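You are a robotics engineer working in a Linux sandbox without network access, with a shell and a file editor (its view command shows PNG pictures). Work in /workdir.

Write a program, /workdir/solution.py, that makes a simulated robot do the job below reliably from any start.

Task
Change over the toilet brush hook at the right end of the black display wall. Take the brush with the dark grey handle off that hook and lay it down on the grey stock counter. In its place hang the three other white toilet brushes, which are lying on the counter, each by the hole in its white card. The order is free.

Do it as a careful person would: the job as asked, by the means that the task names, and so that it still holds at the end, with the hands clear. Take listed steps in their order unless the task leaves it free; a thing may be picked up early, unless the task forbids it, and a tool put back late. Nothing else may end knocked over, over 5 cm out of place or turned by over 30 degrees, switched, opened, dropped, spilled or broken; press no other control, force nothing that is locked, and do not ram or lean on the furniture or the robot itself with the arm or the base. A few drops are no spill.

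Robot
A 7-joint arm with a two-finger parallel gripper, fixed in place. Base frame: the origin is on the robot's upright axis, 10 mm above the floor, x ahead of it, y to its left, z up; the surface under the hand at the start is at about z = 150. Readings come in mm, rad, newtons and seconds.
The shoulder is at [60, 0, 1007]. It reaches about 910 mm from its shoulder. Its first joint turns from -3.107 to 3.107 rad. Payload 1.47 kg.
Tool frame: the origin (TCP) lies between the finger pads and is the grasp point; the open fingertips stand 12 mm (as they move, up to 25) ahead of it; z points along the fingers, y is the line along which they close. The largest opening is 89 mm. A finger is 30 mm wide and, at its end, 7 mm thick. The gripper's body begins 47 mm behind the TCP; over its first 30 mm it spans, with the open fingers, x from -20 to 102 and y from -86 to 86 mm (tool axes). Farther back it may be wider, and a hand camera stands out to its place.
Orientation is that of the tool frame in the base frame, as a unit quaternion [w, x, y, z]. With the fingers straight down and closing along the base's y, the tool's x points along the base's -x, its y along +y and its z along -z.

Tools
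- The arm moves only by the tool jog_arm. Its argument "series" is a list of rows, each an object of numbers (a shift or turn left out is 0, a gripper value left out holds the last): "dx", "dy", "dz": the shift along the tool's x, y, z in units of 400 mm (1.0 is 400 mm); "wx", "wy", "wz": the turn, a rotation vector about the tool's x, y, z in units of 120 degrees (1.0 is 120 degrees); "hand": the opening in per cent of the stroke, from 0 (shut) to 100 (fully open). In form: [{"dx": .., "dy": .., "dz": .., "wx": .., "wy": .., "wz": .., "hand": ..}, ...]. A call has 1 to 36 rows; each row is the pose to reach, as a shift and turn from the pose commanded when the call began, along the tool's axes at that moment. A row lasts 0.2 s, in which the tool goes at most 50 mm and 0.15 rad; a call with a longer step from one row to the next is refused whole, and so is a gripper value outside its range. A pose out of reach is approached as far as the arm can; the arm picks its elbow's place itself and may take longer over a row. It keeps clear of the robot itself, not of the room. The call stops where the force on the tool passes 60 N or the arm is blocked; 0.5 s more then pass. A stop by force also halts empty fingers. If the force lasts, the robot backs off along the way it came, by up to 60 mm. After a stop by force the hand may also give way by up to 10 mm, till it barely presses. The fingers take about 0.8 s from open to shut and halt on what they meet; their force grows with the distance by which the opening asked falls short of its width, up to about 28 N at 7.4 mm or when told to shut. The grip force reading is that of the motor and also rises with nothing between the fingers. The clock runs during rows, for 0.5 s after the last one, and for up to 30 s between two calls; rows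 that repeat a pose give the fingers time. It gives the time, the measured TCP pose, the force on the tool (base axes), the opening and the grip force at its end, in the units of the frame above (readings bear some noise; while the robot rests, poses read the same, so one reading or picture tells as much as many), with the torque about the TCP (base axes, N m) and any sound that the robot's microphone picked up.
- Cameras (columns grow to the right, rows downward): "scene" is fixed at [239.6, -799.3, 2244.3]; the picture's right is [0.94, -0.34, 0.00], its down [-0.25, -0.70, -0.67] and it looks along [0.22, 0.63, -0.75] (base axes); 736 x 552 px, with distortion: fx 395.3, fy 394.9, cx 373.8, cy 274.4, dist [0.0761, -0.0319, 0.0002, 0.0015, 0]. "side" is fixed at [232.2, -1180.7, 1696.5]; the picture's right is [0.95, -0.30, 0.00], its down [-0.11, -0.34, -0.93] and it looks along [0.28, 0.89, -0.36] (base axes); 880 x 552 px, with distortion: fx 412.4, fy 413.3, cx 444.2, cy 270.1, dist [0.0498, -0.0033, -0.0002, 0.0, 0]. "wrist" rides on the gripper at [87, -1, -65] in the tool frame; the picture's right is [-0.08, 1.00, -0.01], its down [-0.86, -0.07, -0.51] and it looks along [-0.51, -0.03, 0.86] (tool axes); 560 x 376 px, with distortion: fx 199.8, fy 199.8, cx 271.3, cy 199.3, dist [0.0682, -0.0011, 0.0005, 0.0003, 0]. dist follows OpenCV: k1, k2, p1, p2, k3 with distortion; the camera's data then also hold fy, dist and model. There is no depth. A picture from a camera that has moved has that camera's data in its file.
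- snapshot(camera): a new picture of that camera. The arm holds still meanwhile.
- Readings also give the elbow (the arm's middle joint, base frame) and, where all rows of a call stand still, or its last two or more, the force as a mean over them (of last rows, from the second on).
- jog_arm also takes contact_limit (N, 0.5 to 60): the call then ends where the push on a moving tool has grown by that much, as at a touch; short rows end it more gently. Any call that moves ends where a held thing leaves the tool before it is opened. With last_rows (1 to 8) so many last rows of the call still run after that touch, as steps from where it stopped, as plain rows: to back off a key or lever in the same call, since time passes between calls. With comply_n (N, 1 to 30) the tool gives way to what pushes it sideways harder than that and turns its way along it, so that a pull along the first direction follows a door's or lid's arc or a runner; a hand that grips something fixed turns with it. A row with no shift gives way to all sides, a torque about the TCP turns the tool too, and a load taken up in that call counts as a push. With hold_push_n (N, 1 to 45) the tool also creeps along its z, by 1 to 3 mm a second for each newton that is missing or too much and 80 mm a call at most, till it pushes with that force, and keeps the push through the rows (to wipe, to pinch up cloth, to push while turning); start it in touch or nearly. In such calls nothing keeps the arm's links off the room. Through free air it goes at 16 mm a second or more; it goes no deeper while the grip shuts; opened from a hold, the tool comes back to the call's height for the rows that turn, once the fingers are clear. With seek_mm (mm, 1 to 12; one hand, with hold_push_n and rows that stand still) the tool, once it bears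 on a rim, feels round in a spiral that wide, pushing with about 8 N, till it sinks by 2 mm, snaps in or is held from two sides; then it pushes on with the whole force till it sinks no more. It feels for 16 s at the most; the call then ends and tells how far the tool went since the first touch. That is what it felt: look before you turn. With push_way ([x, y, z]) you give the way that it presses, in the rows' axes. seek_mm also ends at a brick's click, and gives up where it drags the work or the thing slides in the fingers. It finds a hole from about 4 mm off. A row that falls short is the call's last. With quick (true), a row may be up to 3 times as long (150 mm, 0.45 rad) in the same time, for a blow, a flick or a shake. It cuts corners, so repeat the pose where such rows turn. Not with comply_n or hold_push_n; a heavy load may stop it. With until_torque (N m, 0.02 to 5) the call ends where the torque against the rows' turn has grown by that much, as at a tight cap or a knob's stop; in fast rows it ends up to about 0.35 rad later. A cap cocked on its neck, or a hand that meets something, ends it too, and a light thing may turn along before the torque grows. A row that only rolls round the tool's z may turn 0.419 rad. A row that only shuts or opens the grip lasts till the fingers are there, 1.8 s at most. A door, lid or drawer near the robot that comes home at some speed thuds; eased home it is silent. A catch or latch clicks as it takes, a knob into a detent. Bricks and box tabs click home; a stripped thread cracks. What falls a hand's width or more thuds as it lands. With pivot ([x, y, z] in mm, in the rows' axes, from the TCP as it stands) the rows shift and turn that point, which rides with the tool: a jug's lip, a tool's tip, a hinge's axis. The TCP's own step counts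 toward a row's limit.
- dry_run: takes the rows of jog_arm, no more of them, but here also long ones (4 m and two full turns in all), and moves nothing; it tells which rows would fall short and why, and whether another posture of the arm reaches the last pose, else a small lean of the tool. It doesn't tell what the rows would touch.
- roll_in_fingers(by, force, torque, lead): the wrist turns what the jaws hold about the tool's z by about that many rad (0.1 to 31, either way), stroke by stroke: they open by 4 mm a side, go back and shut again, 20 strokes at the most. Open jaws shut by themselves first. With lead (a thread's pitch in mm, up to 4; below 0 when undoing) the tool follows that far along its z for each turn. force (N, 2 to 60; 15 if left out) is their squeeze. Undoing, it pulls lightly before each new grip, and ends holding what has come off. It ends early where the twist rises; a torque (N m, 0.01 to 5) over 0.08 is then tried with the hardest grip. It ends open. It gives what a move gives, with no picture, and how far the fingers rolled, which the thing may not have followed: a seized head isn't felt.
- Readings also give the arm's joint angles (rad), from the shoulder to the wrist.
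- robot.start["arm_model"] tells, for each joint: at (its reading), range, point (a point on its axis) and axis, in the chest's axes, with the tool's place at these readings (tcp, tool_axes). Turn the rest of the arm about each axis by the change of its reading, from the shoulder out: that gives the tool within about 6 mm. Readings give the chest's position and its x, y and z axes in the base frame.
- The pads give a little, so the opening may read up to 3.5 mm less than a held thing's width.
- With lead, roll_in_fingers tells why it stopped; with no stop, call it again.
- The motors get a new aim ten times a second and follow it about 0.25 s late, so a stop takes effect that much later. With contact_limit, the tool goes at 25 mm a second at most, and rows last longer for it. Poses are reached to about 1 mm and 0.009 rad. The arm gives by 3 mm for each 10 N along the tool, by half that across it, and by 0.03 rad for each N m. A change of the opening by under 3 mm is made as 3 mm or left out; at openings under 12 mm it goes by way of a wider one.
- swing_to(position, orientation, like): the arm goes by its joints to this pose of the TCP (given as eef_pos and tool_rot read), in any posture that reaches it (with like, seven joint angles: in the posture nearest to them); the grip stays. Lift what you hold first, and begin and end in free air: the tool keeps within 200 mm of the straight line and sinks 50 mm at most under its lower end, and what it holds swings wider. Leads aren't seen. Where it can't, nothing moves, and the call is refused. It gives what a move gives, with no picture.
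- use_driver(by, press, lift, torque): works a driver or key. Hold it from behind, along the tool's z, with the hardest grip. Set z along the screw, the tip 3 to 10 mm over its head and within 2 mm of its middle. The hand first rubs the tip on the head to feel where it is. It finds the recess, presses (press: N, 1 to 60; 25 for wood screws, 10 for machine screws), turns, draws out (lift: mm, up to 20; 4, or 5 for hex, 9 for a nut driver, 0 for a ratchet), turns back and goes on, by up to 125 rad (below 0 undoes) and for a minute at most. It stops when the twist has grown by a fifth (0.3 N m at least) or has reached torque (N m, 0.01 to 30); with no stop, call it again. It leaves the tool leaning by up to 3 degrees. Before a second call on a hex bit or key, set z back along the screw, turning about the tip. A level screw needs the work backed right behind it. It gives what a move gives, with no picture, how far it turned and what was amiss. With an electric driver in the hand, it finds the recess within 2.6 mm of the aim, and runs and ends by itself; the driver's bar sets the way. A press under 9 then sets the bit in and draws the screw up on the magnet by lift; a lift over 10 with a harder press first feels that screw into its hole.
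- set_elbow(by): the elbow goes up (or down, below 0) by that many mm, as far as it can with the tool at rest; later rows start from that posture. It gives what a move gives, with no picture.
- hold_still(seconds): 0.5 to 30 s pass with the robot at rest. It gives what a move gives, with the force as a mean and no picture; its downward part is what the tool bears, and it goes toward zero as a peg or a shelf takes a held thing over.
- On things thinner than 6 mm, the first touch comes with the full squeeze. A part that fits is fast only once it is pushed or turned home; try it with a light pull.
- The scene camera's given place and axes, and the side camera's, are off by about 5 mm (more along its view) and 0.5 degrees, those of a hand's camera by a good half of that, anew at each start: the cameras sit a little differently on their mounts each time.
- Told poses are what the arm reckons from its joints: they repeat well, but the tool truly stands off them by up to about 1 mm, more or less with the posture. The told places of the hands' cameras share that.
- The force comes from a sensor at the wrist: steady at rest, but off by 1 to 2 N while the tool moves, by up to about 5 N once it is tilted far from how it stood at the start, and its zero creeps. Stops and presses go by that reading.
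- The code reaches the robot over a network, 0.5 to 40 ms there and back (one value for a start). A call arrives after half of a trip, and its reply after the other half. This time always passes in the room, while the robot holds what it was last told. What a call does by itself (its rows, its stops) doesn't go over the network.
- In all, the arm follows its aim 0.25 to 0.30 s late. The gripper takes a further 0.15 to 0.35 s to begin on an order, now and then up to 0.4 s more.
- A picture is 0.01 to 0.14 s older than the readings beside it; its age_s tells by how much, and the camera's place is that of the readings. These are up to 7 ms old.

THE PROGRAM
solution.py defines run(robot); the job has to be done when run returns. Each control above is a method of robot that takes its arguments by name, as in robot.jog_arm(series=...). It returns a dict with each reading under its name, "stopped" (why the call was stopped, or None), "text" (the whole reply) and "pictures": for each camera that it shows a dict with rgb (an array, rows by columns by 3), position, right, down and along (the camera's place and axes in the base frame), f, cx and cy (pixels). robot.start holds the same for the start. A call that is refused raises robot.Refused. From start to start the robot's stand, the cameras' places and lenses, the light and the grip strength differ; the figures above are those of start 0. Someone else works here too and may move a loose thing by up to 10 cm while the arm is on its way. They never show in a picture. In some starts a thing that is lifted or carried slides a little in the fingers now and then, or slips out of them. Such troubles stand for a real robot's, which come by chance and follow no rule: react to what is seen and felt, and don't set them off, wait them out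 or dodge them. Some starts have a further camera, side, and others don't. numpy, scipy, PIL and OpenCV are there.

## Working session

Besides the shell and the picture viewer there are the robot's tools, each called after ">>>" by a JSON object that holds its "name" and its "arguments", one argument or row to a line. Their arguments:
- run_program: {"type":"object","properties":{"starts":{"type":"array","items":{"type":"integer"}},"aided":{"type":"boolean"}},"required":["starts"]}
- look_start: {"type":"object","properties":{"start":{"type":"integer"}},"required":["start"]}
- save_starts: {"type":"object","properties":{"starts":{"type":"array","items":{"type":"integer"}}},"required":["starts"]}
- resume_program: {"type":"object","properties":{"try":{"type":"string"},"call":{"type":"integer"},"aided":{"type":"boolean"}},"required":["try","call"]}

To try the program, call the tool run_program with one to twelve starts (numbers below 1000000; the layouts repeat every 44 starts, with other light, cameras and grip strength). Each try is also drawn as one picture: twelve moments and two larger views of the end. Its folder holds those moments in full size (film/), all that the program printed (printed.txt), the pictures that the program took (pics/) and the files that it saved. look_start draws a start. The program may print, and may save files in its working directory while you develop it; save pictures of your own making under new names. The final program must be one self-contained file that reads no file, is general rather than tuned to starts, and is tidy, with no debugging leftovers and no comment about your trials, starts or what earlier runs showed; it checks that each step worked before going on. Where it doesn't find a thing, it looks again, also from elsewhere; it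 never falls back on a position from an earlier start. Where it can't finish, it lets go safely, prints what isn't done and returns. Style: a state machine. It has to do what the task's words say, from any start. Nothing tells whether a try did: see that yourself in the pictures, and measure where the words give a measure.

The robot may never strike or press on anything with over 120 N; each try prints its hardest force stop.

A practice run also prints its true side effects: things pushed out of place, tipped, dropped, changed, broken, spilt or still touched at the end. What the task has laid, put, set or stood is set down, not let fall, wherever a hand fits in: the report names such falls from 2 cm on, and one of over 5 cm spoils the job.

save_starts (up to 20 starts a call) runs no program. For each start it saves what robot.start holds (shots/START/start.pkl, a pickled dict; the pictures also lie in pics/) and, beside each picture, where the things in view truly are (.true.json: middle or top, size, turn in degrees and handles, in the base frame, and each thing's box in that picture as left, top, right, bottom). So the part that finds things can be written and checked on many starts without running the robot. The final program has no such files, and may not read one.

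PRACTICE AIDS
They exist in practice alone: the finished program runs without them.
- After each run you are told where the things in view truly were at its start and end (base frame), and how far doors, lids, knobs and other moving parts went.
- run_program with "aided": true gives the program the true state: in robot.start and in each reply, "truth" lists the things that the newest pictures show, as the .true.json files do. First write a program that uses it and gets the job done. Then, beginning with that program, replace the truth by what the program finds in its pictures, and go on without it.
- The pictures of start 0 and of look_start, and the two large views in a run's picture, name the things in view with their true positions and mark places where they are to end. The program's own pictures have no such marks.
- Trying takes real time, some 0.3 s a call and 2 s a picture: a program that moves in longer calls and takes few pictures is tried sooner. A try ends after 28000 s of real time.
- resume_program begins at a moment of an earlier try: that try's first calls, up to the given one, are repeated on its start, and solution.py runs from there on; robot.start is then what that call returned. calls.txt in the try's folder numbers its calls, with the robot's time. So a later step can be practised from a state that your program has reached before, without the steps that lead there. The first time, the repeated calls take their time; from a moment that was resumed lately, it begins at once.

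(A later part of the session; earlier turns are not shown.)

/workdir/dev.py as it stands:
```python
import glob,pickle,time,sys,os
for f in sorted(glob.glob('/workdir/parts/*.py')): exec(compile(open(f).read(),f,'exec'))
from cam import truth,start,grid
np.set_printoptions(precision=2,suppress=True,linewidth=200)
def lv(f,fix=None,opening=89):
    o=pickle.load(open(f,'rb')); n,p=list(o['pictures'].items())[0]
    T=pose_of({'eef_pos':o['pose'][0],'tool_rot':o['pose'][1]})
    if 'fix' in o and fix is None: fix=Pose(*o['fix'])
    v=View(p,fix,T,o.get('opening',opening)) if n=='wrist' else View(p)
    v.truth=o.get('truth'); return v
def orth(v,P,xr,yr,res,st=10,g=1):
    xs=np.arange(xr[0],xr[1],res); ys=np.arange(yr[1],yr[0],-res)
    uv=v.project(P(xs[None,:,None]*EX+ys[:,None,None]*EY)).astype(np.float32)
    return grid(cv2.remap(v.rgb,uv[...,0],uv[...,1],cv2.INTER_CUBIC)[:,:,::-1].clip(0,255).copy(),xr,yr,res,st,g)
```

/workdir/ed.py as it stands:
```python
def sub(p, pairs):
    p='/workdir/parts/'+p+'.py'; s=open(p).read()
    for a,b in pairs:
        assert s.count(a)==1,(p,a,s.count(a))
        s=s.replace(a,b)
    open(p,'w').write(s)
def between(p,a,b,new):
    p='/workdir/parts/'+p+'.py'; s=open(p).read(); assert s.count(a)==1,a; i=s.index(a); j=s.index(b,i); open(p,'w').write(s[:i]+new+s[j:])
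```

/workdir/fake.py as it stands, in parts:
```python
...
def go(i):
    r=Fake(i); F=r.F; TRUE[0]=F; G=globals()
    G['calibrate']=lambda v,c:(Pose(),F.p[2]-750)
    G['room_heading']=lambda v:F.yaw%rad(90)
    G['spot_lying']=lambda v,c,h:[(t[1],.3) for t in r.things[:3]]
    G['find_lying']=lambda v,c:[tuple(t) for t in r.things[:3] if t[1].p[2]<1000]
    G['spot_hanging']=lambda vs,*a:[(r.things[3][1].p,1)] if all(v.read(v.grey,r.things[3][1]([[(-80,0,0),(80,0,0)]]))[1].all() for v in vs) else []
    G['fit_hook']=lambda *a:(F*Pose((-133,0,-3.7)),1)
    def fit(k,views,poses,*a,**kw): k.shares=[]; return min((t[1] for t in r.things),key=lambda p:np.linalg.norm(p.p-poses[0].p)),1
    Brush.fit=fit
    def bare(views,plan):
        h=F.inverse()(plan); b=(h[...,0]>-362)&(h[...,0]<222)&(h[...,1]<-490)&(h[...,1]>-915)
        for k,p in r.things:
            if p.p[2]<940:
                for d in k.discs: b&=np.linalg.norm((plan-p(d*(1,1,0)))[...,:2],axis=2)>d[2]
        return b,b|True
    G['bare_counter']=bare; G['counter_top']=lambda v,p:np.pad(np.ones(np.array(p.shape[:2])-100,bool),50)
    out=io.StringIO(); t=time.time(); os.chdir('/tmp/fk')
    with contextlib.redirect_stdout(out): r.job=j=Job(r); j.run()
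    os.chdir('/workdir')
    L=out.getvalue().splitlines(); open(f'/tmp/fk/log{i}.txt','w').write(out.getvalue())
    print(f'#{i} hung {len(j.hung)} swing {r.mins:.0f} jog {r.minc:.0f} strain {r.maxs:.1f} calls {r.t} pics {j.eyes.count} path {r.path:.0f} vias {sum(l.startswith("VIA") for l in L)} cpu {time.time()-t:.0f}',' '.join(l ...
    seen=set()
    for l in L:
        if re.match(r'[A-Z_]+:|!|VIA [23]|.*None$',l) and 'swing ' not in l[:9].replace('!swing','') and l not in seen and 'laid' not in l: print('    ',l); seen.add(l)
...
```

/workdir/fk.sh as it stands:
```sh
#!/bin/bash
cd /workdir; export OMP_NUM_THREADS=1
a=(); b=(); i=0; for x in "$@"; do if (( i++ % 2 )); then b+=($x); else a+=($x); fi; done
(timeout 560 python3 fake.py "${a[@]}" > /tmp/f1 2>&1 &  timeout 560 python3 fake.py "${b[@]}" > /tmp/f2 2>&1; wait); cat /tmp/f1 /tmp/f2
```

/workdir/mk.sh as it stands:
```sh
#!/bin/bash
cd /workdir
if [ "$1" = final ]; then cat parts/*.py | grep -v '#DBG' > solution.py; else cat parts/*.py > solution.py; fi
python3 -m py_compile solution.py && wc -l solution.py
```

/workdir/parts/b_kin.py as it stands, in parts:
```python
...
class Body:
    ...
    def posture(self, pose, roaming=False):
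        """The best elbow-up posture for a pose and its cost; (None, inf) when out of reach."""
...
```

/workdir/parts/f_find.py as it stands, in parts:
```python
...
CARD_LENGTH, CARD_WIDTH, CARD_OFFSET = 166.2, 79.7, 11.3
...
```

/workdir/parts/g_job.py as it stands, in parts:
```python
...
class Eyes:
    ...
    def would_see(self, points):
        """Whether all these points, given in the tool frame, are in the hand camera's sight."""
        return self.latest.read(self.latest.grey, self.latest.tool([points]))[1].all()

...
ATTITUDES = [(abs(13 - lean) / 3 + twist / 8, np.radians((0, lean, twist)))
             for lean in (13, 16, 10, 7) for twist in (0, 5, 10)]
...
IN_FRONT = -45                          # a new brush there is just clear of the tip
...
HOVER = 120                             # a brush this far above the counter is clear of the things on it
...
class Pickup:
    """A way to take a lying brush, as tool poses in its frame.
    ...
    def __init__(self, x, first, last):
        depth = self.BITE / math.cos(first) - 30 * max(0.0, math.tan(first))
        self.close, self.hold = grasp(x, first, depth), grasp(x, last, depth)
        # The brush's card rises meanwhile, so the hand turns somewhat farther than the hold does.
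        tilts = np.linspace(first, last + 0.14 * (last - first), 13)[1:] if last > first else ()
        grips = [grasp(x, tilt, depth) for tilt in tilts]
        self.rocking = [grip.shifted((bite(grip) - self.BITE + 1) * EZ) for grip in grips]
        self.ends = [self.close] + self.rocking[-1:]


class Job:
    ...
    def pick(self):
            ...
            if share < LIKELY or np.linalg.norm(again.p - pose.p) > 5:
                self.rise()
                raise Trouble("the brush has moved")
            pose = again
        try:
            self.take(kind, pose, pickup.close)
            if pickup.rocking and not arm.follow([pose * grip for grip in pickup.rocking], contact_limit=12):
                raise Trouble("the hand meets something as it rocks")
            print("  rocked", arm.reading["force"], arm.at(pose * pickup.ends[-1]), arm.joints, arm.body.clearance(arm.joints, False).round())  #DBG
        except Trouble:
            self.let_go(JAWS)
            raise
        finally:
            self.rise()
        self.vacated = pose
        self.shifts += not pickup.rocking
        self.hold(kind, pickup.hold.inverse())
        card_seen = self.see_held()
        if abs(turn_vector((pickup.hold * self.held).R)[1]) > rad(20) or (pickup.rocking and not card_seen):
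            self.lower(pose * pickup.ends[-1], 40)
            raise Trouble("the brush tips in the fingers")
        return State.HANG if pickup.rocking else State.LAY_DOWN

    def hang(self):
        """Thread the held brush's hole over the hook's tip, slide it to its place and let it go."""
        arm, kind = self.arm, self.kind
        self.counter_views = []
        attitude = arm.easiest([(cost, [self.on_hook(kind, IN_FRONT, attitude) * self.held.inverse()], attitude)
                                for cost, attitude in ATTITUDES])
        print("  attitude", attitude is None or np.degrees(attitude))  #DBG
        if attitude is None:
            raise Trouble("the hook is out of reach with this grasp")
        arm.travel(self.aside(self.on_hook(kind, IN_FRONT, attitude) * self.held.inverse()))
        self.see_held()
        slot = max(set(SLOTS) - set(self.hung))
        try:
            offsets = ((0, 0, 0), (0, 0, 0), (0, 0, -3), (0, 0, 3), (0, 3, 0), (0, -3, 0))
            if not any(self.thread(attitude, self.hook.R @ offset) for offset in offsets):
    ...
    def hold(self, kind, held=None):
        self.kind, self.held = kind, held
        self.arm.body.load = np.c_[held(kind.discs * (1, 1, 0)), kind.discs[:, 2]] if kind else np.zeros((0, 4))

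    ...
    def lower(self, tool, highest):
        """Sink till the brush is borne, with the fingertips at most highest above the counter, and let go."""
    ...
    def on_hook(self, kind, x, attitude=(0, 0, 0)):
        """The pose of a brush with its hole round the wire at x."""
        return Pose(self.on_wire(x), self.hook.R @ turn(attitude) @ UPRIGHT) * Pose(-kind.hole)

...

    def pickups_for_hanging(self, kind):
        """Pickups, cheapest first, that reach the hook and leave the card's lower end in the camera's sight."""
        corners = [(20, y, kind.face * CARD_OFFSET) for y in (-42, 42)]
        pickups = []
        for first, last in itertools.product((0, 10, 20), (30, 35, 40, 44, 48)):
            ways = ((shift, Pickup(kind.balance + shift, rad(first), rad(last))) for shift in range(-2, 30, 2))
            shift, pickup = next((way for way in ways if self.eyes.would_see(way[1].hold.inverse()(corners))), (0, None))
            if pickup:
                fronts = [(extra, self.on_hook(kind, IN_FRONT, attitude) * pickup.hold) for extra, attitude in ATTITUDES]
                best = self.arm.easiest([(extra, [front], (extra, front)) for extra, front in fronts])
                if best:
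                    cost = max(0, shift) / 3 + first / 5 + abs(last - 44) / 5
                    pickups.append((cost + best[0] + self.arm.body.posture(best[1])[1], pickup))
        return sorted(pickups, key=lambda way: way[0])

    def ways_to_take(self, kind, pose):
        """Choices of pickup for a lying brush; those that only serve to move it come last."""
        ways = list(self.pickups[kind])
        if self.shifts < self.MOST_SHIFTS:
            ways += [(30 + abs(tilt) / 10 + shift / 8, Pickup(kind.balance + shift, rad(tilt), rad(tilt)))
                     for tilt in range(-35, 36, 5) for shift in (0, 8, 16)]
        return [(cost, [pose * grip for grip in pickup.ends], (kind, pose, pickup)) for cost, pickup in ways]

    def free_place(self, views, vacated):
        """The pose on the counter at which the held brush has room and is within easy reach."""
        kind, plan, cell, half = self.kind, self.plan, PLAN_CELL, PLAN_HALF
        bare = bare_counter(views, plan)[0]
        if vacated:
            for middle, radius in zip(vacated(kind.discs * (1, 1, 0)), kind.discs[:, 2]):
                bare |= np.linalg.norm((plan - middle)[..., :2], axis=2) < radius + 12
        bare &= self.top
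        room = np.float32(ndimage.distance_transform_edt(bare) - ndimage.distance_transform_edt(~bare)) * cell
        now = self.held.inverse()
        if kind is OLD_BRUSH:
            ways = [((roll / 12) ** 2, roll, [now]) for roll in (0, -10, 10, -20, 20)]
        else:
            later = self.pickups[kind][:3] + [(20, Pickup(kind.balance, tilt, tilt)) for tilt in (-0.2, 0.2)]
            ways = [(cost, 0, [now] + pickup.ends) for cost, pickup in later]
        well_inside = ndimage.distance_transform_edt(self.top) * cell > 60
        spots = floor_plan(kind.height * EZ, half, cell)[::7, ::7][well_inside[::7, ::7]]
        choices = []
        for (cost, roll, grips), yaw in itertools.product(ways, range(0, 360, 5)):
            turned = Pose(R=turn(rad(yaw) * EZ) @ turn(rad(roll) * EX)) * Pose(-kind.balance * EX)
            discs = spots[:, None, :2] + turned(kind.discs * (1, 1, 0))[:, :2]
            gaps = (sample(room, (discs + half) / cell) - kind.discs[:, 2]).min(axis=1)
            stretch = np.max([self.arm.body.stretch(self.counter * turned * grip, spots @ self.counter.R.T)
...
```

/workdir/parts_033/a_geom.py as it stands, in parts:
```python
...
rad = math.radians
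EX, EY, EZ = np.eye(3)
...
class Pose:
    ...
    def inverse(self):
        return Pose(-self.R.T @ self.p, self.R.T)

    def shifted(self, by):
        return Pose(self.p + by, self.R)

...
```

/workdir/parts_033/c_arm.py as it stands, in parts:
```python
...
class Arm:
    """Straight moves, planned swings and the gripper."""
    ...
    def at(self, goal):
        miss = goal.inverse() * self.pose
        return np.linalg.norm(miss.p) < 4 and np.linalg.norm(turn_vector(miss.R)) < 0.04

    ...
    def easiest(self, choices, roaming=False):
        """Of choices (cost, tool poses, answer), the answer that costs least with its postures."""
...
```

```bash
cd /workdir && sed -i "s/G\['find_lying'\]=lambda v,c:/G['find_lying']=lambda v,c,sp:/" fake.py && ./fk.sh 0 4 5 6 8 15 16 21 22 26 31 34 36 38 | cut -c1-220
```

```text
#0 hung 3 swing 12 jog 12 strain 4.4 calls 268 pics 72 path 64 vias 13 cpu 20 0/44/-2 10/30/27 -15/-15/0 0/44/-2 []
#5 hung 3 swing 12 jog 12 strain 4.4 calls 295 pics 80 path 74 vias 13 cpu 21 0/44/-2 -5/-5/0 0/44/-2 -20/-20/0 0/44/-2 []
#8 hung 3 swing 11 jog 9 strain 4.6 calls 283 pics 72 path 76 vias 15 cpu 19 0/48/24 0/48/24 0/0/0 0/48/-2 [' 16.  0.']
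#16 hung 3 swing 8 jog 12 strain 4.2 calls 291 pics 80 path 73 vias 10 cpu 19 0/44/-2 0/0/0 0/44/-2 -25/-25/0 0/44/-2 []
     !swing clearance 8 CHECK_HOOK k 6 box 6 sphere 14 [-167.  -57. -264.] 8 call 272
#22 hung 3 swing 12 jog 12 strain 4.2 calls 301 pics 80 path 72 vias 13 cpu 21 0/48/8 0/0/0 0/48/8 -20/-20/0 0/44/-2 [' 16.  0.', ' 16.  0.']
#31 hung 3 swing 12 jog 12 strain 2.8 calls 283 pics 80 path 76 vias 12 cpu 25 0/48/6 0/0/0 0/48/6 0/0/0 0/44/-2 [' 13. 10.']
#36 hung 0 swing 12 jog 22 strain 1.6 calls 278 pics 99 path 63 vias 14 cpu 30 0/0/0 0/0/0 0/0/0 0/0/0 0/0/0 0/0/0 0/0/0 []
     PICK: no new brush is within reach
#4 hung 3 swing 10 jog 12 strain 3.6 calls 296 pics 72 path 77 vias 15 cpu 32 0/44/6 0/44/6 0/0/0 0/44/-2 []
     !swing clearance 10 CHECK_HOOK k 7 box 6 sphere 14 [-168.  -56. -232.] 10 call 267
#6 hung 3 swing 9 jog -1 strain 3.7 calls 282 pics 80 path 76 vias 12 cpu 29 0/44/-2 0/0/0 0/44/-2 0/0/0 0/44/-2 [' 10. 10.', ' 10. 10.', ' 10. 10.']
       TIGHT jog 3 [ 1.8  -0.56  0.    2.32 -2.42  1.08  2.26] None
       TIGHT jog -1 [ 1.81 -0.57  0.    2.33 -2.41  1.08  2.24] None
       TIGHT jog 1 [ 1.81 -0.56  0.    2.32 -2.41  1.08  2.25] None
     !swing clearance 9 CHECK_HOOK k 5 box 6 sphere 14 [-166.  -62. -253.] 9 call 266
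#15 hung 0 swing 13 jog 22 strain 0.3 calls 293 pics 99 path 67 vias 13 cpu 29 0/0/0 0/0/0 0/0/0 0/0/0 0/0/0 0/0/0 0/0/0 []
     PICK: no new brush is within reach
#21 hung 3 swing 6 jog 6 strain 3.1 calls 320 pics 72 path 84 vias 23 cpu 32 0/44/-2 0/44/-2 0/0/0 0/44/-2 []
     !swing clearance 6 HANG k 0 box 2 sphere 18 [ 165. -558. -570.] 17 call 175
#26 hung 3 swing 10 jog 12 strain 4.2 calls 307 pics 80 path 74 vias 13 cpu 22 0/48/12 0/0/0 0/48/12 -20/-20/0 0/44/-2 []
#34 hung 3 swing 11 jog 13 strain 3.9 calls 312 pics 80 path 78 vias 13 cpu 19 20/48/24 0/0/0 20/48/24 0/0/0 0/48/2 [' 16.  0.']
#38 hung 3 swing 16 jog 21 strain 4.2 calls 297 pics 72 path 82 vias 16 cpu 25 0/48/26 0/48/26 0/0/0 0/44/8 []
```

```bash
cd /workdir && cat > e2.py <<'E'
from ed import *
between('g_job','    def pickups_for_hanging(self, kind):','    def free_place(','''    def pickups_for_hanging(self, kind):
        """Pickups, cheapest first, that reach the hook and leave the card's lower end in the camera's sight."""
        pickups = []
        for first, last, shown in itertools.product((0, 20), (30, 35, 40, 44, 48), (20, 11)):
            corners = [(shown, y, kind.face * CARD_OFFSET) for y in (-42, 42)]
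            for shift in range(-2, 40, 2):
                pickup = Pickup(kind.balance + shift, rad(first), rad(last))
                if self.eyes.would_see(pickup.hold.inverse()(corners)):
                    cost = max(0, shift) / 3 + first / 5 + abs(last - 44) / 8 + (20 - shown) / 2
                    pickups.append((cost + self.attitude_for(kind, pickup.hold)[1], pickup))
                    break
        pickups = sorted((way for way in pickups if way[0] < math.inf), key=lambda way: way[0])
        return [(cost - pickups[0][0], pickup) for cost, pickup in pickups]

    def attitude_for(self, kind, grip):
        """The best way to bring a brush before the hook in this grasp, and its cost; (None, inf) out of reach."""
        best = None, math.inf
        for extra, attitude in sorted(ATTITUDES, key=lambda way: way[0]):
            if extra < best[1]:
                strain = self.arm.body.posture(self.on_hook(kind, IN_FRONT, attitude) * grip)[1]
                if strain < Arm.STRAIN and extra + 1.5 * strain < best[1]:
                    best = attitude, extra + 1.5 * strain
        return best

    def ways_to_take(self, kind, pose):
        """Choices of pickup for a lying brush; those that only serve to move it cost more each time."""
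        ways = list(self.pickups[kind])
        for tilt, shift in itertools.product(range(-35, 36, 5), (0, 8, 16)) if self.shifts < self.MOST_SHIFTS else ():
            cost = 10 + 3 * self.shifts + abs(tilt) / 10 + shift / 8
            ways.append((cost, Pickup(kind.balance + shift, rad(tilt), rad(tilt))))
        return [(cost, [pose * grip for grip in pickup.ends], (kind, pose, pickup)) for cost, pickup in ways]

''')
sub('g_job',[('''        attitude = arm.easiest([(cost, [self.on_hook(kind, IN_FRONT, attitude) * self.held.inverse()], attitude)
                                for cost, attitude in ATTITUDES])
''','''        attitude = self.attitude_for(kind, self.held.inverse())[0]
''')])
E
python3 e2.py && ./mk.sh && ./fk.sh $(seq 0 43) | cut -c1-200
```

```text
1454 solution.py
#0 hung 3 swing 15 jog 15 strain 4.4 calls 299 pics 80 path 72 vias 13 cpu 21 0/44/-2 0/0/0 0/44/-2 -15/-15/0 0/40/-2 []
#2 hung 3 swing 12 jog 12 strain 4.5 calls 272 pics 72 path 69 vias 15 cpu 19 0/48/14 0/40/28 0/0/0 0/44/-2 []
#4 hung 3 swing 18 jog 18 strain 3.6 calls 296 pics 72 path 78 vias 15 cpu 34 0/44/6 0/44/6 0/0/0 0/40/-2 [' 10.  0.']
#6 hung 3 swing 11 jog 3 strain 3.7 calls 282 pics 80 path 76 vias 12 cpu 31 0/44/-2 0/0/0 0/44/-2 0/0/0 0/40/-2 [' 10. 10.', ' 10. 10.', '  7. 10.']
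       TIGHT jog 3 [ 1.8  -0.56  0.    2.32 -2.42  1.08  2.26] None
#8 hung 3 swing 11 jog 9 strain 4.2 calls 283 pics 72 path 75 vias 15 cpu 19 0/48/24 0/44/32 0/0/0 0/48/-2 [' 16.  0.']
#10 hung 3 swing 9 jog 12 strain 4.5 calls 310 pics 72 path 79 vias 17 cpu 25 0/48/8 0/40/26 -5/-5/0 0/44/-2 [' 16.  0.']
     VIA 2 lack 3 off 1.19 [16. 55.] [ 0.78 -0.74  0.    2.49 -2.56  1.3   2.21] [-1.66 -0.39  0.6   1.81 -0.04  1.3   0.64]
     !swing clearance 9 CHECK_HOOK k 9 box 6 sphere 14 [-168.  -56. -237.] 9 call 281
#12 hung 3 swing 18 jog 18 strain 4.3 calls 281 pics 72 path 64 vias 13 cpu 20 0/40/-2 0/30/10 -5/-5/0 0/40/-2 []
#14 hung 3 swing 12 jog 12 strain 4.4 calls 319 pics 80 path 78 vias 13 cpu 21 0/48/16 0/0/0 0/48/16 -10/-10/0 0/44/-2 []
#16 hung 3 swing 15 jog 15 strain 4.2 calls 295 pics 80 path 73 vias 11 cpu 20 0/44/-2 0/0/0 0/44/-2 -25/-25/0 0/40/-2 []
#18 hung 3 swing 15 jog 15 strain 3.7 calls 303 pics 80 path 71 vias 11 cpu 20 0/44/-2 0/0/0 0/44/-2 -5/-5/0 0/40/-2 []
#20 hung 3 swing 9 jog 12 strain 1.7 calls 296 pics 80 path 77 vias 14 cpu 20 0/48/8 0/0/0 0/48/8 0/0/0 0/44/-2 [' 16.  0.', ' 16.  0.']
     !swing clearance 9 CHECK_HOOK k 6 box 6 sphere 14 [-167.  -61. -243.] 9 call 268
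#22 hung 3 swing 12 jog 12 strain 4.2 calls 301 pics 80 path 72 vias 13 cpu 21 0/48/8 0/0/0 0/48/8 -20/-20/0 0/44/-2 [' 16.  0.', ' 16.  0.']
#24 hung 3 swing 4 jog 12 strain 4.7 calls 302 pics 72 path 76 vias 15 cpu 27 0/48/8 0/40/28 -5/-5/0 0/44/-2 [' 16.  0.']
     !swing clearance 4 SURVEY k 0 box 6 sphere 11 [-136.  -88. -364.] 4 call 1
     VIA 2 lack 0 off 0.57 [16. 56.] [ 0.83 -0.72  0.    2.49 -2.58  1.3   2.24] [-1.62 -0.4   0.6   1.82 -0.03  1.29  0.61]
     VIA 2 lack 0 off 0.64 [ 7. 45.] [ 0.88 -0.77  0.    2.51 -2.49  1.26  2.17] [-1.57 -0.44  0.3   2.12  2.17  2.37 -1.32]
#26 hung 3 swing 10 jog 12 strain 4.2 calls 307 pics 80 path 74 vias 13 cpu 24 0/48/12 0/0/0 0/48/12 -20/-20/0 0/44/-2 []
#28 hung 3 swing 12 jog 12 strain 3.6 calls 278 pics 72 path 71 vias 14 cpu 20 0/48/10 0/44/20 0/0/0 0/44/-2 [' 16.  0.']
#30 hung 3 swing 17 jog 20 strain 4.1 calls 283 pics 72 path 64 vias 14 cpu 22 0/48/6 0/35/32 0/0/0 0/40/0 [' 16.  0.']
     VIA 2 lack 0 off 1.08 [ 8. 44.] [-1.28 -0.22  0.    2.32  1.25  0.51 -1.58] [ 0.51 -0.66  0.    2.41 -2.13  1.65  1.74]
#32 hung 3 swing 11 jog 12 strain 4.2 calls 306 pics 80 path 73 vias 13 cpu 21 0/48/8 0/0/0 0/48/8 -25/-25/0 0/44/-2 [' 16.  0.', ' 16.  0.']
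#34 hung 3 swing 13 jog 13 strain 4.2 calls 276 pics 72 path 68 vias 13 cpu 17 0/48/30 0/44/36 0/0/0 0/48/2 [' 16.  0.']
#36 hung 3 swing 16 jog 15 strain 3.6 calls 298 pics 80 path 73 vias 16 cpu 23 0/48/30 0/0/0 0/48/30 -15/-15/0 0/48/4 [' 16.  0.']
     VIA 2 lack 1 off 0.6 [ 9. 54.] [-1.36 -0.02  0.    2.09  1.2   0.56 -1.56] [ 0.18 -0.74  0.    2.4  -2.23  1.36  1.84]
     VIA 2 lack 0 off 0.68 [10. 56.] [ 0.05 -0.41  0.    2.28 -2.64  1.33  2.39] [-1.49 -0.32  0.    2.02  1.97  1.93 -1.55]
#38 hung 3 swing 16 jog 21 strain 4.2 calls 297 pics 72 path 82 vias 16 cpu 26 0/48/26 0/48/26 0/0/0 0/44/8 []
#40 hung 3 swing 12 jog 18 strain 4.5 calls 287 pics 72 path 77 vias 18 cpu 22 0/48/2 0/44/14 0/0/0 0/40/-2 [' 16.  0.']
     VIA 2 lack 0 off 1.12 [13. 52.] [ 0.44 -0.54  0.3   2.38 -2.48  1.32  2.37] [-1.61 -0.52  0.6   1.91  0.02  1.33  0.67]
     VIA 2 lack 35 off 1.48 [18. 52.] [ 0.43 -0.58  0.3   2.33 -2.4   1.2   2.31] [-1.61 -0.52  0.6   1.91  0.02  1.33  0.67]
     VIA 2 lack 0 off 1.01 [18. 52.] [ 0.43 -0.58  0.3   2.33 -2.4   1.2   2.31] [-1.61 -0.52  0.6   1.91  0.02  1.33  0.67]
#42 hung 3 swing 18 jog 17 strain 4.0 calls 292 pics 80 path 74 vias 12 cpu 19 0/48/0 0/0/0 0/48/0 -5/-5/0 0/40/-2 [' 16.  0.', ' 16.  0.']
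#1 hung 3 swing 9 jog 12 strain 3.6 calls 283 pics 72 path 72 vias 15 cpu 19 0/48/16 0/44/24 0/0/0 0/44/-2 []
     !swing clearance 9 CHECK_HOOK k 6 box 6 sphere 14 [-167.  -60. -245.] 9 call 255
#3 hung 3 swing 12 jog 18 strain 4.4 calls 284 pics 72 path 65 vias 14 cpu 20 0/44/6 0/35/24 0/0/0 0/40/-2 []
     VIA 2 lack 0 off 1.08 [ 9. 45.] [-1.21 -0.3   0.    2.38  1.02  0.46 -1.32] [ 0.54 -0.52  0.    2.31 -2.1   1.7   1.75]
#5 hung 3 swing 12 jog 12 strain 4.4 calls 295 pics 80 path 74 vias 13 cpu 22 0/44/-2 -5/-5/0 0/44/-2 -20/-20/0 0/44/-2 []
#7 hung 3 swing 12 jog 12 strain 4.3 calls 268 pics 72 path 66 vias 14 cpu 19 0/48/12 0/35/34 0/0/0 0/44/-2 []
#9 hung 3 swing 13 jog 16 strain 4.0 calls 290 pics 72 path 67 vias 13 cpu 19 0/48/-2 0/35/30 0/0/0 0/40/-2 [' 16.  0.']
     VIA 2 lack 1 off 0.93 [15. 65.] [ 0.14 -0.57  0.    2.39 -2.42  1.31  2.16] [-1.82 -0.54  0.    2.14  1.82  1.94 -1.51]
#11 hung 3 swing 15 jog 15 strain 4.0 calls 288 pics 72 path 71 vias 14 cpu 20 0/48/18 0/35/38 -5/-5/0 0/44/2 []
#13 hung 3 swing 17 jog 17 strain 4.4 calls 290 pics 72 path 69 vias 17 cpu 23 0/44/0 0/40/10 0/0/0 0/40/-2 []
     VIA 2 lack 8 off 1.65 [ 8. 39.] [-1.62 -0.29  0.    2.32  1.03  0.69 -1.48] [ 0.48 -0.85  0.    2.52 -2.1   1.69  1.62]
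     VIA 2 lack 0 off 0.66 [12. 49.] [ 0.14 -0.55  0.    2.37 -2.49  1.34  2.19] [-1.42 -0.33  0.    1.82 -0.36  1.4   0.99]
     VIA 2 lack 43 off 1.25 [20. 49.] [ 0.16 -0.57  0.    2.32 -2.41  1.26  2.11] [-1.42 -0.33  0.    1.82 -0.36  1.4   0.99]
     VIA 2 lack 0 off 0.88 [20. 49.] [ 0.16 -0.57  0.    2.32 -2.41  1.26  2.11] [-1.42 -0.33  0.    1.82 -0.36  1.4   0.99]
#15 hung 3 swing 17 jog 17 strain 4.6 calls 307 pics 72 path 70 vias 13 cpu 18 0/48/34 0/40/36 0/0/0 0/48/6 [' 16.  0.']
     VIA 2 lack 0 off 1.35 [12. 47.] [ 0.27 -0.55  0.    2.38 -2.56  1.38  2.23] [-1.58 -0.49  0.    2.15  2.    2.05 -1.45]
#17 hung 3 swing 13 jog 20 strain 3.7 calls 294 pics 72 path 68 vias 15 cpu 21 0/48/8 0/40/26 0/0/0 0/40/0 [' 16.  0.']
     VIA 2 lack 140 off 2.53 [ 8. 46.] [-1.57 -0.23  0.    2.32  1.21  0.68 -1.66] [ 0.59 -0.9   0.    2.57 -2.12  1.73  1.58]
     VIA 2 lack 1 off 1.09 [ 8. 46.] [-1.57 -0.23  0.    2.32  1.21  0.68 -1.66] [ 0.59 -0.9   0.    2.57 -2.12  1.73  1.58]
#19 hung 3 swing 17 jog 18 strain 4.3 calls 299 pics 80 path 72 vias 15 cpu 23 0/40/-2 0/0/0 0/40/-2 -15/-15/0 0/40/-2 []
     VIA 2 lack 0 off 0.74 [ 8. 52.] [-1.44 -0.07  0.    2.1   0.88  0.67 -1.33] [ 0.3  -0.85  0.    2.48 -2.06  1.4   1.72]
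#21 hung 3 swing 7 jog 7 strain 3.5 calls 323 pics 72 path 86 vias 23 cpu 33 0/40/-2 0/40/-2 0/0/0 0/44/-2 []
     !swing clearance 7 HANG k 0 box 2 sphere 18 [ 165. -558. -574.] 17 call 177
#23 hung 3 swing 12 jog 12 strain 3.6 calls 291 pics 80 path 73 vias 13 cpu 20 0/48/10 0/0/0 0/48/10 -10/-10/0 0/44/-2 [' 16.  0.', ' 16.  0.']
#25 hung 3 swing 15 jog 15 strain 4.6 calls 272 pics 72 path 71 vias 14 cpu 21 0/40/0 0/30/20 0/0/0 0/40/-2 []
#27 hung 3 swing 15 jog 18 strain 4.3 calls 303 pics 80 path 72 vias 13 cpu 23 0/40/-2 0/0/0 0/40/-2 -10/-10/0 0/40/-2 []
#29 hung 3 swing 14 jog 18 strain 4.4 calls 310 pics 80 path 71 vias 13 cpu 24 0/40/-2 0/0/0 0/40/-2 -15/-15/0 0/40/-2 []
#31 hung 3 swing 12 jog 12 strain 4.4 calls 253 pics 72 path 66 vias 13 cpu 28 0/48/6 0/35/32 0/0/0 0/44/-2 [' 10.  5.', ' 13. 10.']
     VIA 2 lack 0 off 0.78 [22. 74.] [ 2.   -0.32 -0.3   2.03 -2.4   1.23  2.03] [ 0.33 -0.28  0.    1.79 -0.41  1.47  1.21]
#33 hung 3 swing 11 jog 18 strain 3.9 calls 293 pics 80 path 76 vias 13 cpu 20 0/44/4 0/0/0 0/44/4 0/0/0 0/40/-2 []
#35 hung 3 swing 18 jog 18 strain 3.7 calls 301 pics 80 path 72 vias 17 cpu 23 0/40/-2 0/0/0 0/40/-2 -15/-15/0 0/40/-2 []
     VIA 2 lack 0 off 0.8 [ 8. 52.] [-1.48 -0.07  0.    2.12  0.89  0.6  -1.29] [ 0.17 -0.74  0.    2.43 -2.07  1.42  1.78]
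     VIA 2 lack 15 off 1.57 [15. 59.] [-0.02 -0.43  0.    2.26 -2.51  1.21  2.3 ] [-1.62 -0.41  0.    2.05  1.81  1.77 -1.59]
     VIA 2 lack 0 off 0.73 [15. 59.] [-0.02 -0.43  0.    2.26 -2.51  1.21  2.3 ] [-1.62 -0.41  0.    2.05  1.81  1.77 -1.59]
#37 hung 3 swing -3 jog -3 strain 4.4 calls 289 pics 72 path 74 vias 21 cpu 23 0/48/12 0/40/28 0/0/0 0/44/-2 []
       TIGHT jog -3 [-0.74 -0.43  0.    2.48  1.17  0.67 -1.59] None
     !swing clearance -3 HANG k 0 box 2 sphere 18 [ 160. -558. -569.] 22 call 116
     !swing clearance 4 HANG k 0 box 2 sphere 18 [ 164. -554. -574.] 18 call 117
#39 hung 3 swing 16 jog 15 strain 3.3 calls 303 pics 80 path 76 vias 14 cpu 21 0/48/-2 0/0/0 0/48/-2 -10/-10/0 0/40/-2 [' 16.  0.', ' 16.  0.']
#41 hung 3 swing 10 jog 12 strain 4.4 calls 290 pics 80 path 78 vias 12 cpu 19 0/48/8 0/0/0 0/48/8 -5/-5/0 0/44/-2 [' 16.  0.', ' 16.  0.']
#43 hung 3 swing 16 jog 15 strain 3.3 calls 297 pics 80 path 74 vias 13 cpu 20 0/48/-2 0/0/0 0/48/-2 -5/-5/0 0/40/-2 [' 16.  0.', ' 16.  0.']
```

```bash
cd /workdir && python3 - <<'E'
from ed import *
sub('g_job',[('cost = 10 + 3 * self.shifts','cost = 5 + 3 * self.shifts'),
('''        self.ends = [self.close] + self.rocking[-1:]
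''','''        self.end = (self.rocking or [self.close])[-1]
        self.stations = [self.close, self.end, self.end.shifted(HOVER * EZ)] if self.rocking else [self.close]
'''),
('arm.at(pose * pickup.ends[-1])','arm.at(pose * pickup.end)'),
('self.lower(pose * pickup.ends[-1], 40)','self.lower(pose * pickup.end, 40)'),
('for grip in pickup.ends]','for grip in pickup.stations]'),
('[now] + pickup.ends)','[now] + pickup.stations)')])
E
./mk.sh && ./fk.sh 0 3 13 15 17 21 24 30 34 37 | cut -c1-200
```

```text
1455 solution.py
#0 hung 3 swing 15 jog 15 strain 4.4 calls 299 pics 80 path 72 vias 13 cpu 20 0/44/-2 0/0/0 0/44/-2 -15/-15/0 0/40/-2 []
#13 hung 3 swing 17 jog 17 strain 3.6 calls 331 pics 80 path 79 vias 16 cpu 23 0/44/0 0/0/0 0/44/0 0/0/0 0/40/-2 []
     VIA 2 lack 8 off 1.65 [ 8. 39.] [-1.62 -0.29  0.    2.32  1.03  0.69 -1.48] [ 0.48 -0.85  0.    2.52 -2.1   1.69  1.62]
     VIA 2 lack 0 off 0.66 [12. 49.] [ 0.14 -0.55  0.    2.37 -2.49  1.34  2.19] [-1.42 -0.33  0.    1.82 -0.36  1.4   0.99]
     VIA 2 lack 3 off 1.18 [15. 61.] [ 0.18 -0.58  0.    2.37 -2.41  1.3   2.12] [-1.85 -0.58  0.    2.15  1.84  1.98 -1.46]
#17 hung 3 swing 13 jog 20 strain 3.6 calls 331 pics 80 path 77 vias 18 cpu 25 0/48/8 0/0/0 0/48/8 0/0/0 0/40/0 [' 16.  0.', ' 16.  0.']
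     VIA 2 lack 140 off 2.53 [ 8. 46.] [-1.57 -0.23  0.    2.32  1.21  0.68 -1.66] [ 0.59 -0.9   0.    2.57 -2.12  1.73  1.58]
     VIA 2 lack 1 off 1.09 [ 8. 46.] [-1.57 -0.23  0.    2.32  1.21  0.68 -1.66] [ 0.59 -0.9   0.    2.57 -2.12  1.73  1.58]
     VIA 2 lack 0 off 0.84 [16. 49.] [ 0.16 -0.56  0.    2.41 -2.57  1.39  2.25] [-1.39 -0.32  0.    1.84 -0.36  1.37  0.98]
     VIA 2 lack 44 off 1.33 [17. 65.] [ 0.23 -0.62  0.    2.41 -2.41  1.3   2.12] [-1.82 -0.53  0.    2.14  1.82  2.01 -1.49]
     VIA 2 lack 1 off 0.96 [17. 65.] [ 0.23 -0.62  0.    2.41 -2.41  1.3   2.12] [-1.82 -0.53  0.    2.14  1.82  2.01 -1.49]
#24 hung 3 swing 4 jog 12 strain 4.7 calls 342 pics 80 path 85 vias 14 cpu 25 0/48/8 0/0/0 0/48/8 -5/-5/0 0/44/-2 [' 16.  0.', ' 16.  0.']
     !swing clearance 4 SURVEY k 0 box 6 sphere 11 [-136.  -88. -364.] 4 call 1
     VIA 2 lack 0 off 0.57 [16. 56.] [ 0.83 -0.72  0.    2.49 -2.58  1.3   2.24] [-1.62 -0.4   0.6   1.82 -0.03  1.29  0.61]
#34 hung 3 swing 13 jog 13 strain 3.9 calls 310 pics 80 path 77 vias 13 cpu 19 0/48/30 0/0/0 0/48/30 0/0/0 0/48/2 [' 16.  0.']
#3 hung 3 swing 12 jog 18 strain 3.7 calls 314 pics 80 path 73 vias 14 cpu 21 0/44/6 0/0/0 0/44/6 0/0/0 0/40/-2 []
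     VIA 2 lack 0 off 1.08 [ 9. 45.] [-1.21 -0.3   0.    2.38  1.02  0.46 -1.32] [ 0.54 -0.52  0.    2.31 -2.1   1.7   1.75]
#15 hung 3 swing 17 jog 17 strain 3.9 calls 335 pics 80 path 78 vias 13 cpu 20 0/48/34 0/0/0 0/48/34 0/0/0 0/48/6 [' 16.  0.']
     VIA 2 lack 0 off 1.01 [12. 47.] [ 0.27 -0.55  0.    2.38 -2.56  1.38  2.23] [-1.58 -0.49  0.    2.15  2.    2.05 -1.45]
#21 hung 3 swing 7 jog 7 strain 3.5 calls 322 pics 72 path 86 vias 23 cpu 34 0/40/-2 0/40/-2 0/0/0 0/44/-2 []
     !swing clearance 7 HANG k 0 box 2 sphere 18 [ 165. -558. -574.] 17 call 131
#30 hung 3 swing 17 jog 20 strain 4.1 calls 318 pics 80 path 74 vias 14 cpu 22 0/48/6 0/0/0 0/48/6 0/0/0 0/40/0 [' 16.  0.', ' 16.  0.']
     VIA 2 lack 0 off 1.08 [ 8. 44.] [-1.28 -0.22  0.    2.32  1.25  0.51 -1.58] [ 0.51 -0.66  0.    2.41 -2.13  1.65  1.74]
#37 hung 3 swing -3 jog -3 strain 1.2 calls 322 pics 80 path 82 vias 22 cpu 26 0/48/12 0/0/0 0/48/12 0/0/0 0/44/-2 []
       TIGHT jog -3 [-0.74 -0.43  0.    2.48  1.17  0.67 -1.59] None
     !swing clearance -3 HANG k 0 box 2 sphere 18 [ 160. -558. -569.] 22 call 116
     !swing clearance 4 HANG k 0 box 2 sphere 18 [ 164. -554. -574.] 18 call 117
```

>>> {"name": "run_program", "arguments": {
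  "starts": [209,214,136,184,15,6]
}}

```text
start 209: the program ran to its end; ended at 516 s after 375 calls; force stops 0; side effects: none; picture: runs/039_start209/film.png
truly, at the start (base frame, mm): rim brush middle [554.0, 233.0, 1450.0], turned -96.0 degrees; stock counter worktop top [478.0, -878.0, 904.0], turned -96.0 degrees; orange-handled curved toilet brush middle [446.0, -478.0, 917.0], turned 84.0 degrees; brush hook top [664.0, 239.0, 1653.0], turned -96.0 degrees; orange-handled curved toilet brush middle [565.0, -307.0, 915.0], turned 84.0 degrees; brown-handled curved toilet brush middle [472.0, -390.0, 915.0], turned -95.0 degrees
truly, at the end (base frame, mm): rim brush middle [489.0, -626.0, 919.0], turned -96.0 degrees; stock counter worktop top [478.0, -878.0, 904.0], turned -96.0 degrees; orange-handled curved toilet brush middle [561.0, 244.0, 1434.0], turned -95.0 degrees; brush hook top [664.0, 239.0, 1653.0], turned -96.0 degrees; orange-handled curved toilet brush middle [655.0, 242.0, 1434.0], turned 85.0 degrees; brown-handled curved toilet brush middle [615.0, 246.0, 1434.0], turned 85.0 degrees; light switch rocker middle [811.0, -529.0, 1236.0], turned to 7.0 degrees (shut -7.0, open 7.0)
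truly, parts that move: top stock counter drawer slides from 0 (shut) to 475 (open) mm: 0 at the start, 0 to 0 on the way, 0 at the end; light switch rocker turns from -7 (shut) to 7 (open) degrees: 7 at the start, 7 to 7 on the way, 7 at the end; brush ticket holder turns from 0 (shut) to 80 (open) degrees: 15.7 at the start, 15.7 to 15.7 on the way, 15.7 at the end; squeegee ticket holder turns from 0 (shut) to 120 (open) degrees: 0 at the start, 0 to 0 on the way, 0 at the end; second squeegee ticket holder turns from 0 (shut) to 120 (open) degrees: 0 at the start, 0 to 0 on the way, 0 at the end; mop ticket holder turns from 0 (shut) to 120 (open) degrees: 0 at the start, 0 to 0 on the way, 0 at the end; second stock counter drawer slides from 0 (shut) to 475 (open) mm: 0 at the start, 0 to 0 on the way, 0 at the end; third stock counter drawer slides from 0 (shut) to 475 (open) mm: 0 at the start, 0 to 0 on the way, 0 at the end
Done: the hook is changed over.

start 214: the program ran to its end; ended at 832 s after 625 calls; force stops 0; side effects: none; picture: runs/039_start214/film.png
truly, at the start (base frame, mm): rim brush middle [398.0, 259.0, 1449.0], turned -85.0 degrees; orange-handled curved toilet brush middle [457.0, -446.0, 916.0], turned 95.0 degrees; brush hook top [505.0, 285.0, 1653.0], turned -85.0 degrees; orange-handled curved toilet brush middle [508.0, -270.0, 915.0], turned 95.0 degrees; brown-handled curved toilet brush middle [389.0, -360.0, 914.0], turned -85.0 degrees
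truly, at the end (base frame, mm): rim brush middle [448.0, -558.0, 952.0], turned -59.0 degrees; orange-handled curved toilet brush middle [468.0, -455.0, 916.0], turned 93.0 degrees; brush hook top [505.0, 285.0, 1653.0], turned -85.0 degrees; orange-handled curved toilet brush middle [495.0, 287.0, 1434.0], turned 95.0 degrees; brown-handled curved toilet brush middle [450.0, 283.0, 1434.0], turned 95.0 degrees; light switch rocker middle [791.0, -442.0, 1236.0], turned to 7.0 degrees (shut -7.0, open 7.0); top stock counter drawer middle [432.0, -466.0, 772.0], slid to 0.0 (shut 0.0, open 475.0); ink pad middle [648.0, -712.0, 911.0], turned -75.0 degrees
truly, parts that move: light switch rocker turns from -7 (shut) to 7 (open) degrees: 7 at the start, 7 to 7 on the way, 7 at the end; top stock counter drawer slides from 0 (shut) to 475 (open) mm: 0 at the start, 0 to 0 on the way, 0 at the end; brush ticket holder turns from 0 (shut) to 80 (open) degrees: 11.3 at the start, 11.3 to 11.3 on the way, 11.3 at the end; squeegee ticket holder turns from 0 (shut) to 120 (open) degrees: 0 at the start, 0 to 0 on the way, 0 at the end; second squeegee ticket holder turns from 0 (shut) to 120 (open) degrees: 0 at the start, 0 to 0 on the way, 0 at the end; second stock counter drawer slides from 0 (shut) to 475 (open) mm: 0 at the start, 0 to 0 on the way, 0 at the end
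LAY_DOWN: the brush does not come to rest on the counter's top
LAY_DOWN: there is no room on the counter
LAY_DOWN: there is no room on the counter
PICK: the brush tips in the fingers
PICK: the brush tips in the fingers
PICK: the brush tips in the fingers
PICK: the brush tips in the fingers
PICK: the fingers do not get round the shaft
PICK: the fingers do not get round the shaft
PICK: the fingers do not get round the shaft
PICK: the fingers do not get round the shaft
PICK: the fingers do not get round the shaft
PICK: the fingers do not get round the shaft
Not done: only 2 of the 3 new brushes hang on the hook

start 136: the program ran to its end; ended at 551 s after 381 calls; force stops 0; side effects: none; picture: runs/039_start136/film.png
truly, at the start (base frame, mm): rim brush middle [389.0, 248.0, 1461.0], turned -84.0 degrees; stock counter worktop top [527.0, -856.0, 915.0], turned -84.0 degrees; orange-handled curved toilet brush middle [453.0, -455.0, 928.0], turned 96.0 degrees; brush hook top [496.0, 276.0, 1664.0], turned -84.0 degrees; orange-handled curved toilet brush middle [503.0, -279.0, 927.0], turned 95.0 degrees; brown-handled curved toilet brush middle [384.0, -370.0, 926.0], turned -84.0 degrees
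truly, at the end (base frame, mm): rim brush middle [486.0, -586.0, 930.0], turned -69.0 degrees; stock counter worktop top [527.0, -856.0, 915.0], turned -84.0 degrees; orange-handled curved toilet brush middle [387.0, 262.0, 1446.0], turned -85.0 degrees; brush hook top [496.0, 276.0, 1664.0], turned -84.0 degrees; orange-handled curved toilet brush middle [480.0, 277.0, 1446.0], turned 97.0 degrees; brown-handled curved toilet brush middle [444.0, 273.0, 1446.0], turned 95.0 degrees; light switch rocker middle [787.0, -449.0, 1248.0], turned to 7.0 degrees (shut -7.0, open 7.0)
truly, parts that move: top stock counter drawer slides from 0 (shut) to 475 (open) mm: 0 at the start, 0 to 0 on the way, 0 at the end; light switch rocker turns from -7 (shut) to 7 (open) degrees: 7 at the start, 7 to 7 on the way, 7 at the end; brush ticket holder turns from 0 (shut) to 80 (open) degrees: 0 at the start, 0 to 0 on the way, 0 at the end; squeegee ticket holder turns from 0 (shut) to 120 (open) degrees: 0 at the start, 0 to 0 on the way, 0 at the end; second squeegee ticket holder turns from 0 (shut) to 120 (open) degrees: 0 at the start, 0 to 0 on the way, 0 at the end; mop ticket holder turns from 0 (shut) to 120 (open) degrees: 0 at the start, 0 to 0 on the way, 0 at the end; second stock counter drawer slides from 0 (shut) to 475 (open) mm: 0 at the start, 0 to 0 on the way, 0 at the end
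Done: the hook is changed over.

start 184: the program ran to its end; ended at 547 s after 389 calls; force stops 0; side effects: none; picture: runs/039_start184/film.png
truly, at the start (base frame, mm): rim brush middle [483.0, 368.0, 1462.0], turned -87.0 degrees; stock counter worktop top [583.0, -741.0, 916.0], turned -87.0 degrees; orange-handled curved toilet brush middle [523.0, -338.0, 929.0], turned 93.0 degrees; brush hook top [591.0, 391.0, 1665.0], turned -87.0 degrees; orange-handled curved toilet brush middle [579.0, -164.0, 927.0], turned 93.0 degrees; brown-handled curved toilet brush middle [457.0, -250.0, 927.0], turned -86.0 degrees
truly, at the end (base frame, mm): rim brush middle [549.0, -472.0, 931.0], turned -81.0 degrees; stock counter worktop top [583.0, -741.0, 916.0], turned -87.0 degrees; orange-handled curved toilet brush middle [483.0, 382.0, 1446.0], turned -87.0 degrees; brush hook top [591.0, 391.0, 1665.0], turned -87.0 degrees; orange-handled curved toilet brush middle [582.0, 393.0, 1446.0], turned 94.0 degrees; brown-handled curved toilet brush middle [534.0, 390.0, 1446.0], turned 94.0 degrees; light switch rocker middle [856.0, -343.0, 1248.0], turned to 7.0 degrees (shut -7.0, open 7.0)
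truly, parts that move: top stock counter drawer slides from 0 (shut) to 475 (open) mm: 0 at the start, 0 to 0 on the way, 0 at the end; light switch rocker turns from -7 (shut) to 7 (open) degrees: 7 at the start, 7 to 7 on the way, 7 at the end; brush ticket holder turns from 0 (shut) to 80 (open) degrees: 11.9 at the start, 11.9 to 11.9 on the way, 11.9 at the end; squeegee ticket holder turns from 0 (shut) to 120 (open) degrees: 0 at the start, 0 to 0 on the way, 0 at the end; second squeegee ticket holder turns from 0 (shut) to 120 (open) degrees: 0 at the start, 0 to 0 on the way, 0 at the end; second stock counter drawer slides from 0 (shut) to 475 (open) mm: 0 at the start, 0 to 0 on the way, 0 at the end
Done: the hook is changed over.

start 15: the program ran to its end; ended at 553 s after 419 calls; force stops 0; side effects: none; picture: runs/039_start15/film.png
truly, at the start (base frame, mm): rim brush middle [535.0, -67.0, 1462.0], turned -128.0 degrees; orange-handled curved toilet brush middle [96.0, -620.0, 929.0], turned 52.0 degrees; brush hook top [631.0, -121.0, 1665.0], turned -128.0 degrees; orange-handled curved toilet brush middle [253.0, -527.0, 928.0], turned 52.0 degrees; brown-handled curved toilet brush middle [105.0, -511.0, 927.0], turned -128.0 degrees
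truly, at the end (base frame, mm): rim brush middle [94.0, -748.0, 931.0], turned -124.0 degrees; orange-handled curved toilet brush middle [544.0, -56.0, 1446.0], turned -129.0 degrees; brush hook top [631.0, -121.0, 1665.0], turned -128.0 degrees; orange-handled curved toilet brush middle [628.0, -115.0, 1447.0], turned 52.0 degrees; brown-handled curved toilet brush middle [588.0, -83.0, 1446.0], turned 51.0 degrees; light switch rocker middle [341.0, -846.0, 1249.0], turned to 7.0 degrees (shut -7.0, open 7.0)
truly, parts that move: top stock counter drawer slides from 0 (shut) to 475 (open) mm: 0 at the start, 0 to 0 on the way, 0 at the end; light switch rocker turns from -7 (shut) to 7 (open) degrees: 7 at the start, 7 to 7 on the way, 7 at the end; brush ticket holder turns from 0 (shut) to 80 (open) degrees: 0 at the start, 0 to 0 on the way, 0 at the end; squeegee ticket holder turns from 0 (shut) to 120 (open) degrees: 0 at the start, 0 to 0 on the way, 0 at the end; second squeegee ticket holder turns from 0 (shut) to 120 (open) degrees: 0 at the start, 0 to 0 on the way, 0 at the end; second stock counter drawer slides from 0 (shut) to 475 (open) mm: 0 at the start, 0 to 0 on the way, 0 at the end; mop ticket holder turns from 0 (shut) to 120 (open) degrees: 0 at the start, 0 to 0 on the way, 0 at the end
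Done: the hook is changed over.

start 6: the program ran to its end; ended at 758 s after 539 calls; force stops 0; side effects: none; picture: runs/039_start6/film.png
truly, at the start (base frame, mm): rim brush middle [162.0, 543.0, 1456.0], turned -41.0 degrees; stock counter worktop top [1024.0, -163.0, 910.0], turned -41.0 degrees; orange-handled curved toilet brush middle [679.0, 43.0, 923.0], turned 139.0 degrees; brush hook top [221.0, 636.0, 1659.0], turned -41.0 degrees; orange-handled curved toilet brush middle [609.0, 239.0, 921.0], turned 139.0 degrees; brown-handled curved toilet brush middle [623.0, 115.0, 921.0], turned -41.0 degrees
truly, at the end (base frame, mm): rim brush middle [776.0, 7.0, 925.0], turned -41.0 degrees; stock counter worktop top [1024.0, -163.0, 910.0], turned -41.0 degrees; orange-handled curved toilet brush middle [679.0, 43.0, 923.0], turned 139.0 degrees; brush hook top [221.0, 636.0, 1659.0], turned -41.0 degrees; orange-handled curved toilet brush middle [213.0, 630.0, 1440.0], turned 139.0 degrees; brown-handled curved toilet brush middle [652.0, 170.0, 921.0], turned 138.0 degrees; top stock counter drawer middle [690.0, 44.0, 779.0], slid to 0.0 (shut 0.0, open 475.0); light switch rocker middle [932.0, 311.0, 1243.0], turned to 7.0 degrees (shut -7.0, open 7.0); rubber stamp middle [981.0, -78.0, 949.0], turned -63.0 degrees; second stock counter drawer middle [690.0, 44.0, 635.0], slid to 0.0 (shut 0.0, open 475.0)
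truly, parts that move: light switch rocker turns from -7 (shut) to 7 (open) degrees: 7 at the start, 7 to 7 on the way, 7 at the end; top stock counter drawer slides from 0 (shut) to 475 (open) mm: 0 at the start, 0 to 0 on the way, 0 at the end; brush ticket holder turns from 0 (shut) to 80 (open) degrees: 0 at the start, 0 to 0 on the way, 0 at the end; squeegee ticket holder turns from 0 (shut) to 120 (open) degrees: 0 at the start, 0 to 0 on the way, 0 at the end; mop ticket holder turns from 0 (shut) to 120 (open) degrees: 0 at the start, 0 to 0 on the way, 0 at the end; second squeegee ticket holder turns from 0 (shut) to 120 (open) degrees: 0 at the start, 0 to 0 on the way, 0 at the end; second stock counter drawer slides from 0 (shut) to 475 (open) mm: 0 at the start, 0 to 0 on the way, 0 at the end
HANG: the hook is out of reach with this grasp
HANG: the hook is out of reach with this grasp
HANG: the hook is out of reach with this grasp
HANG: the hook is out of reach with this grasp
HANG: the hook is out of reach with this grasp
HANG: the hook is out of reach with this grasp
HANG: the hook is out of reach with this grasp
Not done: only 1 of the 3 new brushes hang on the hook
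```

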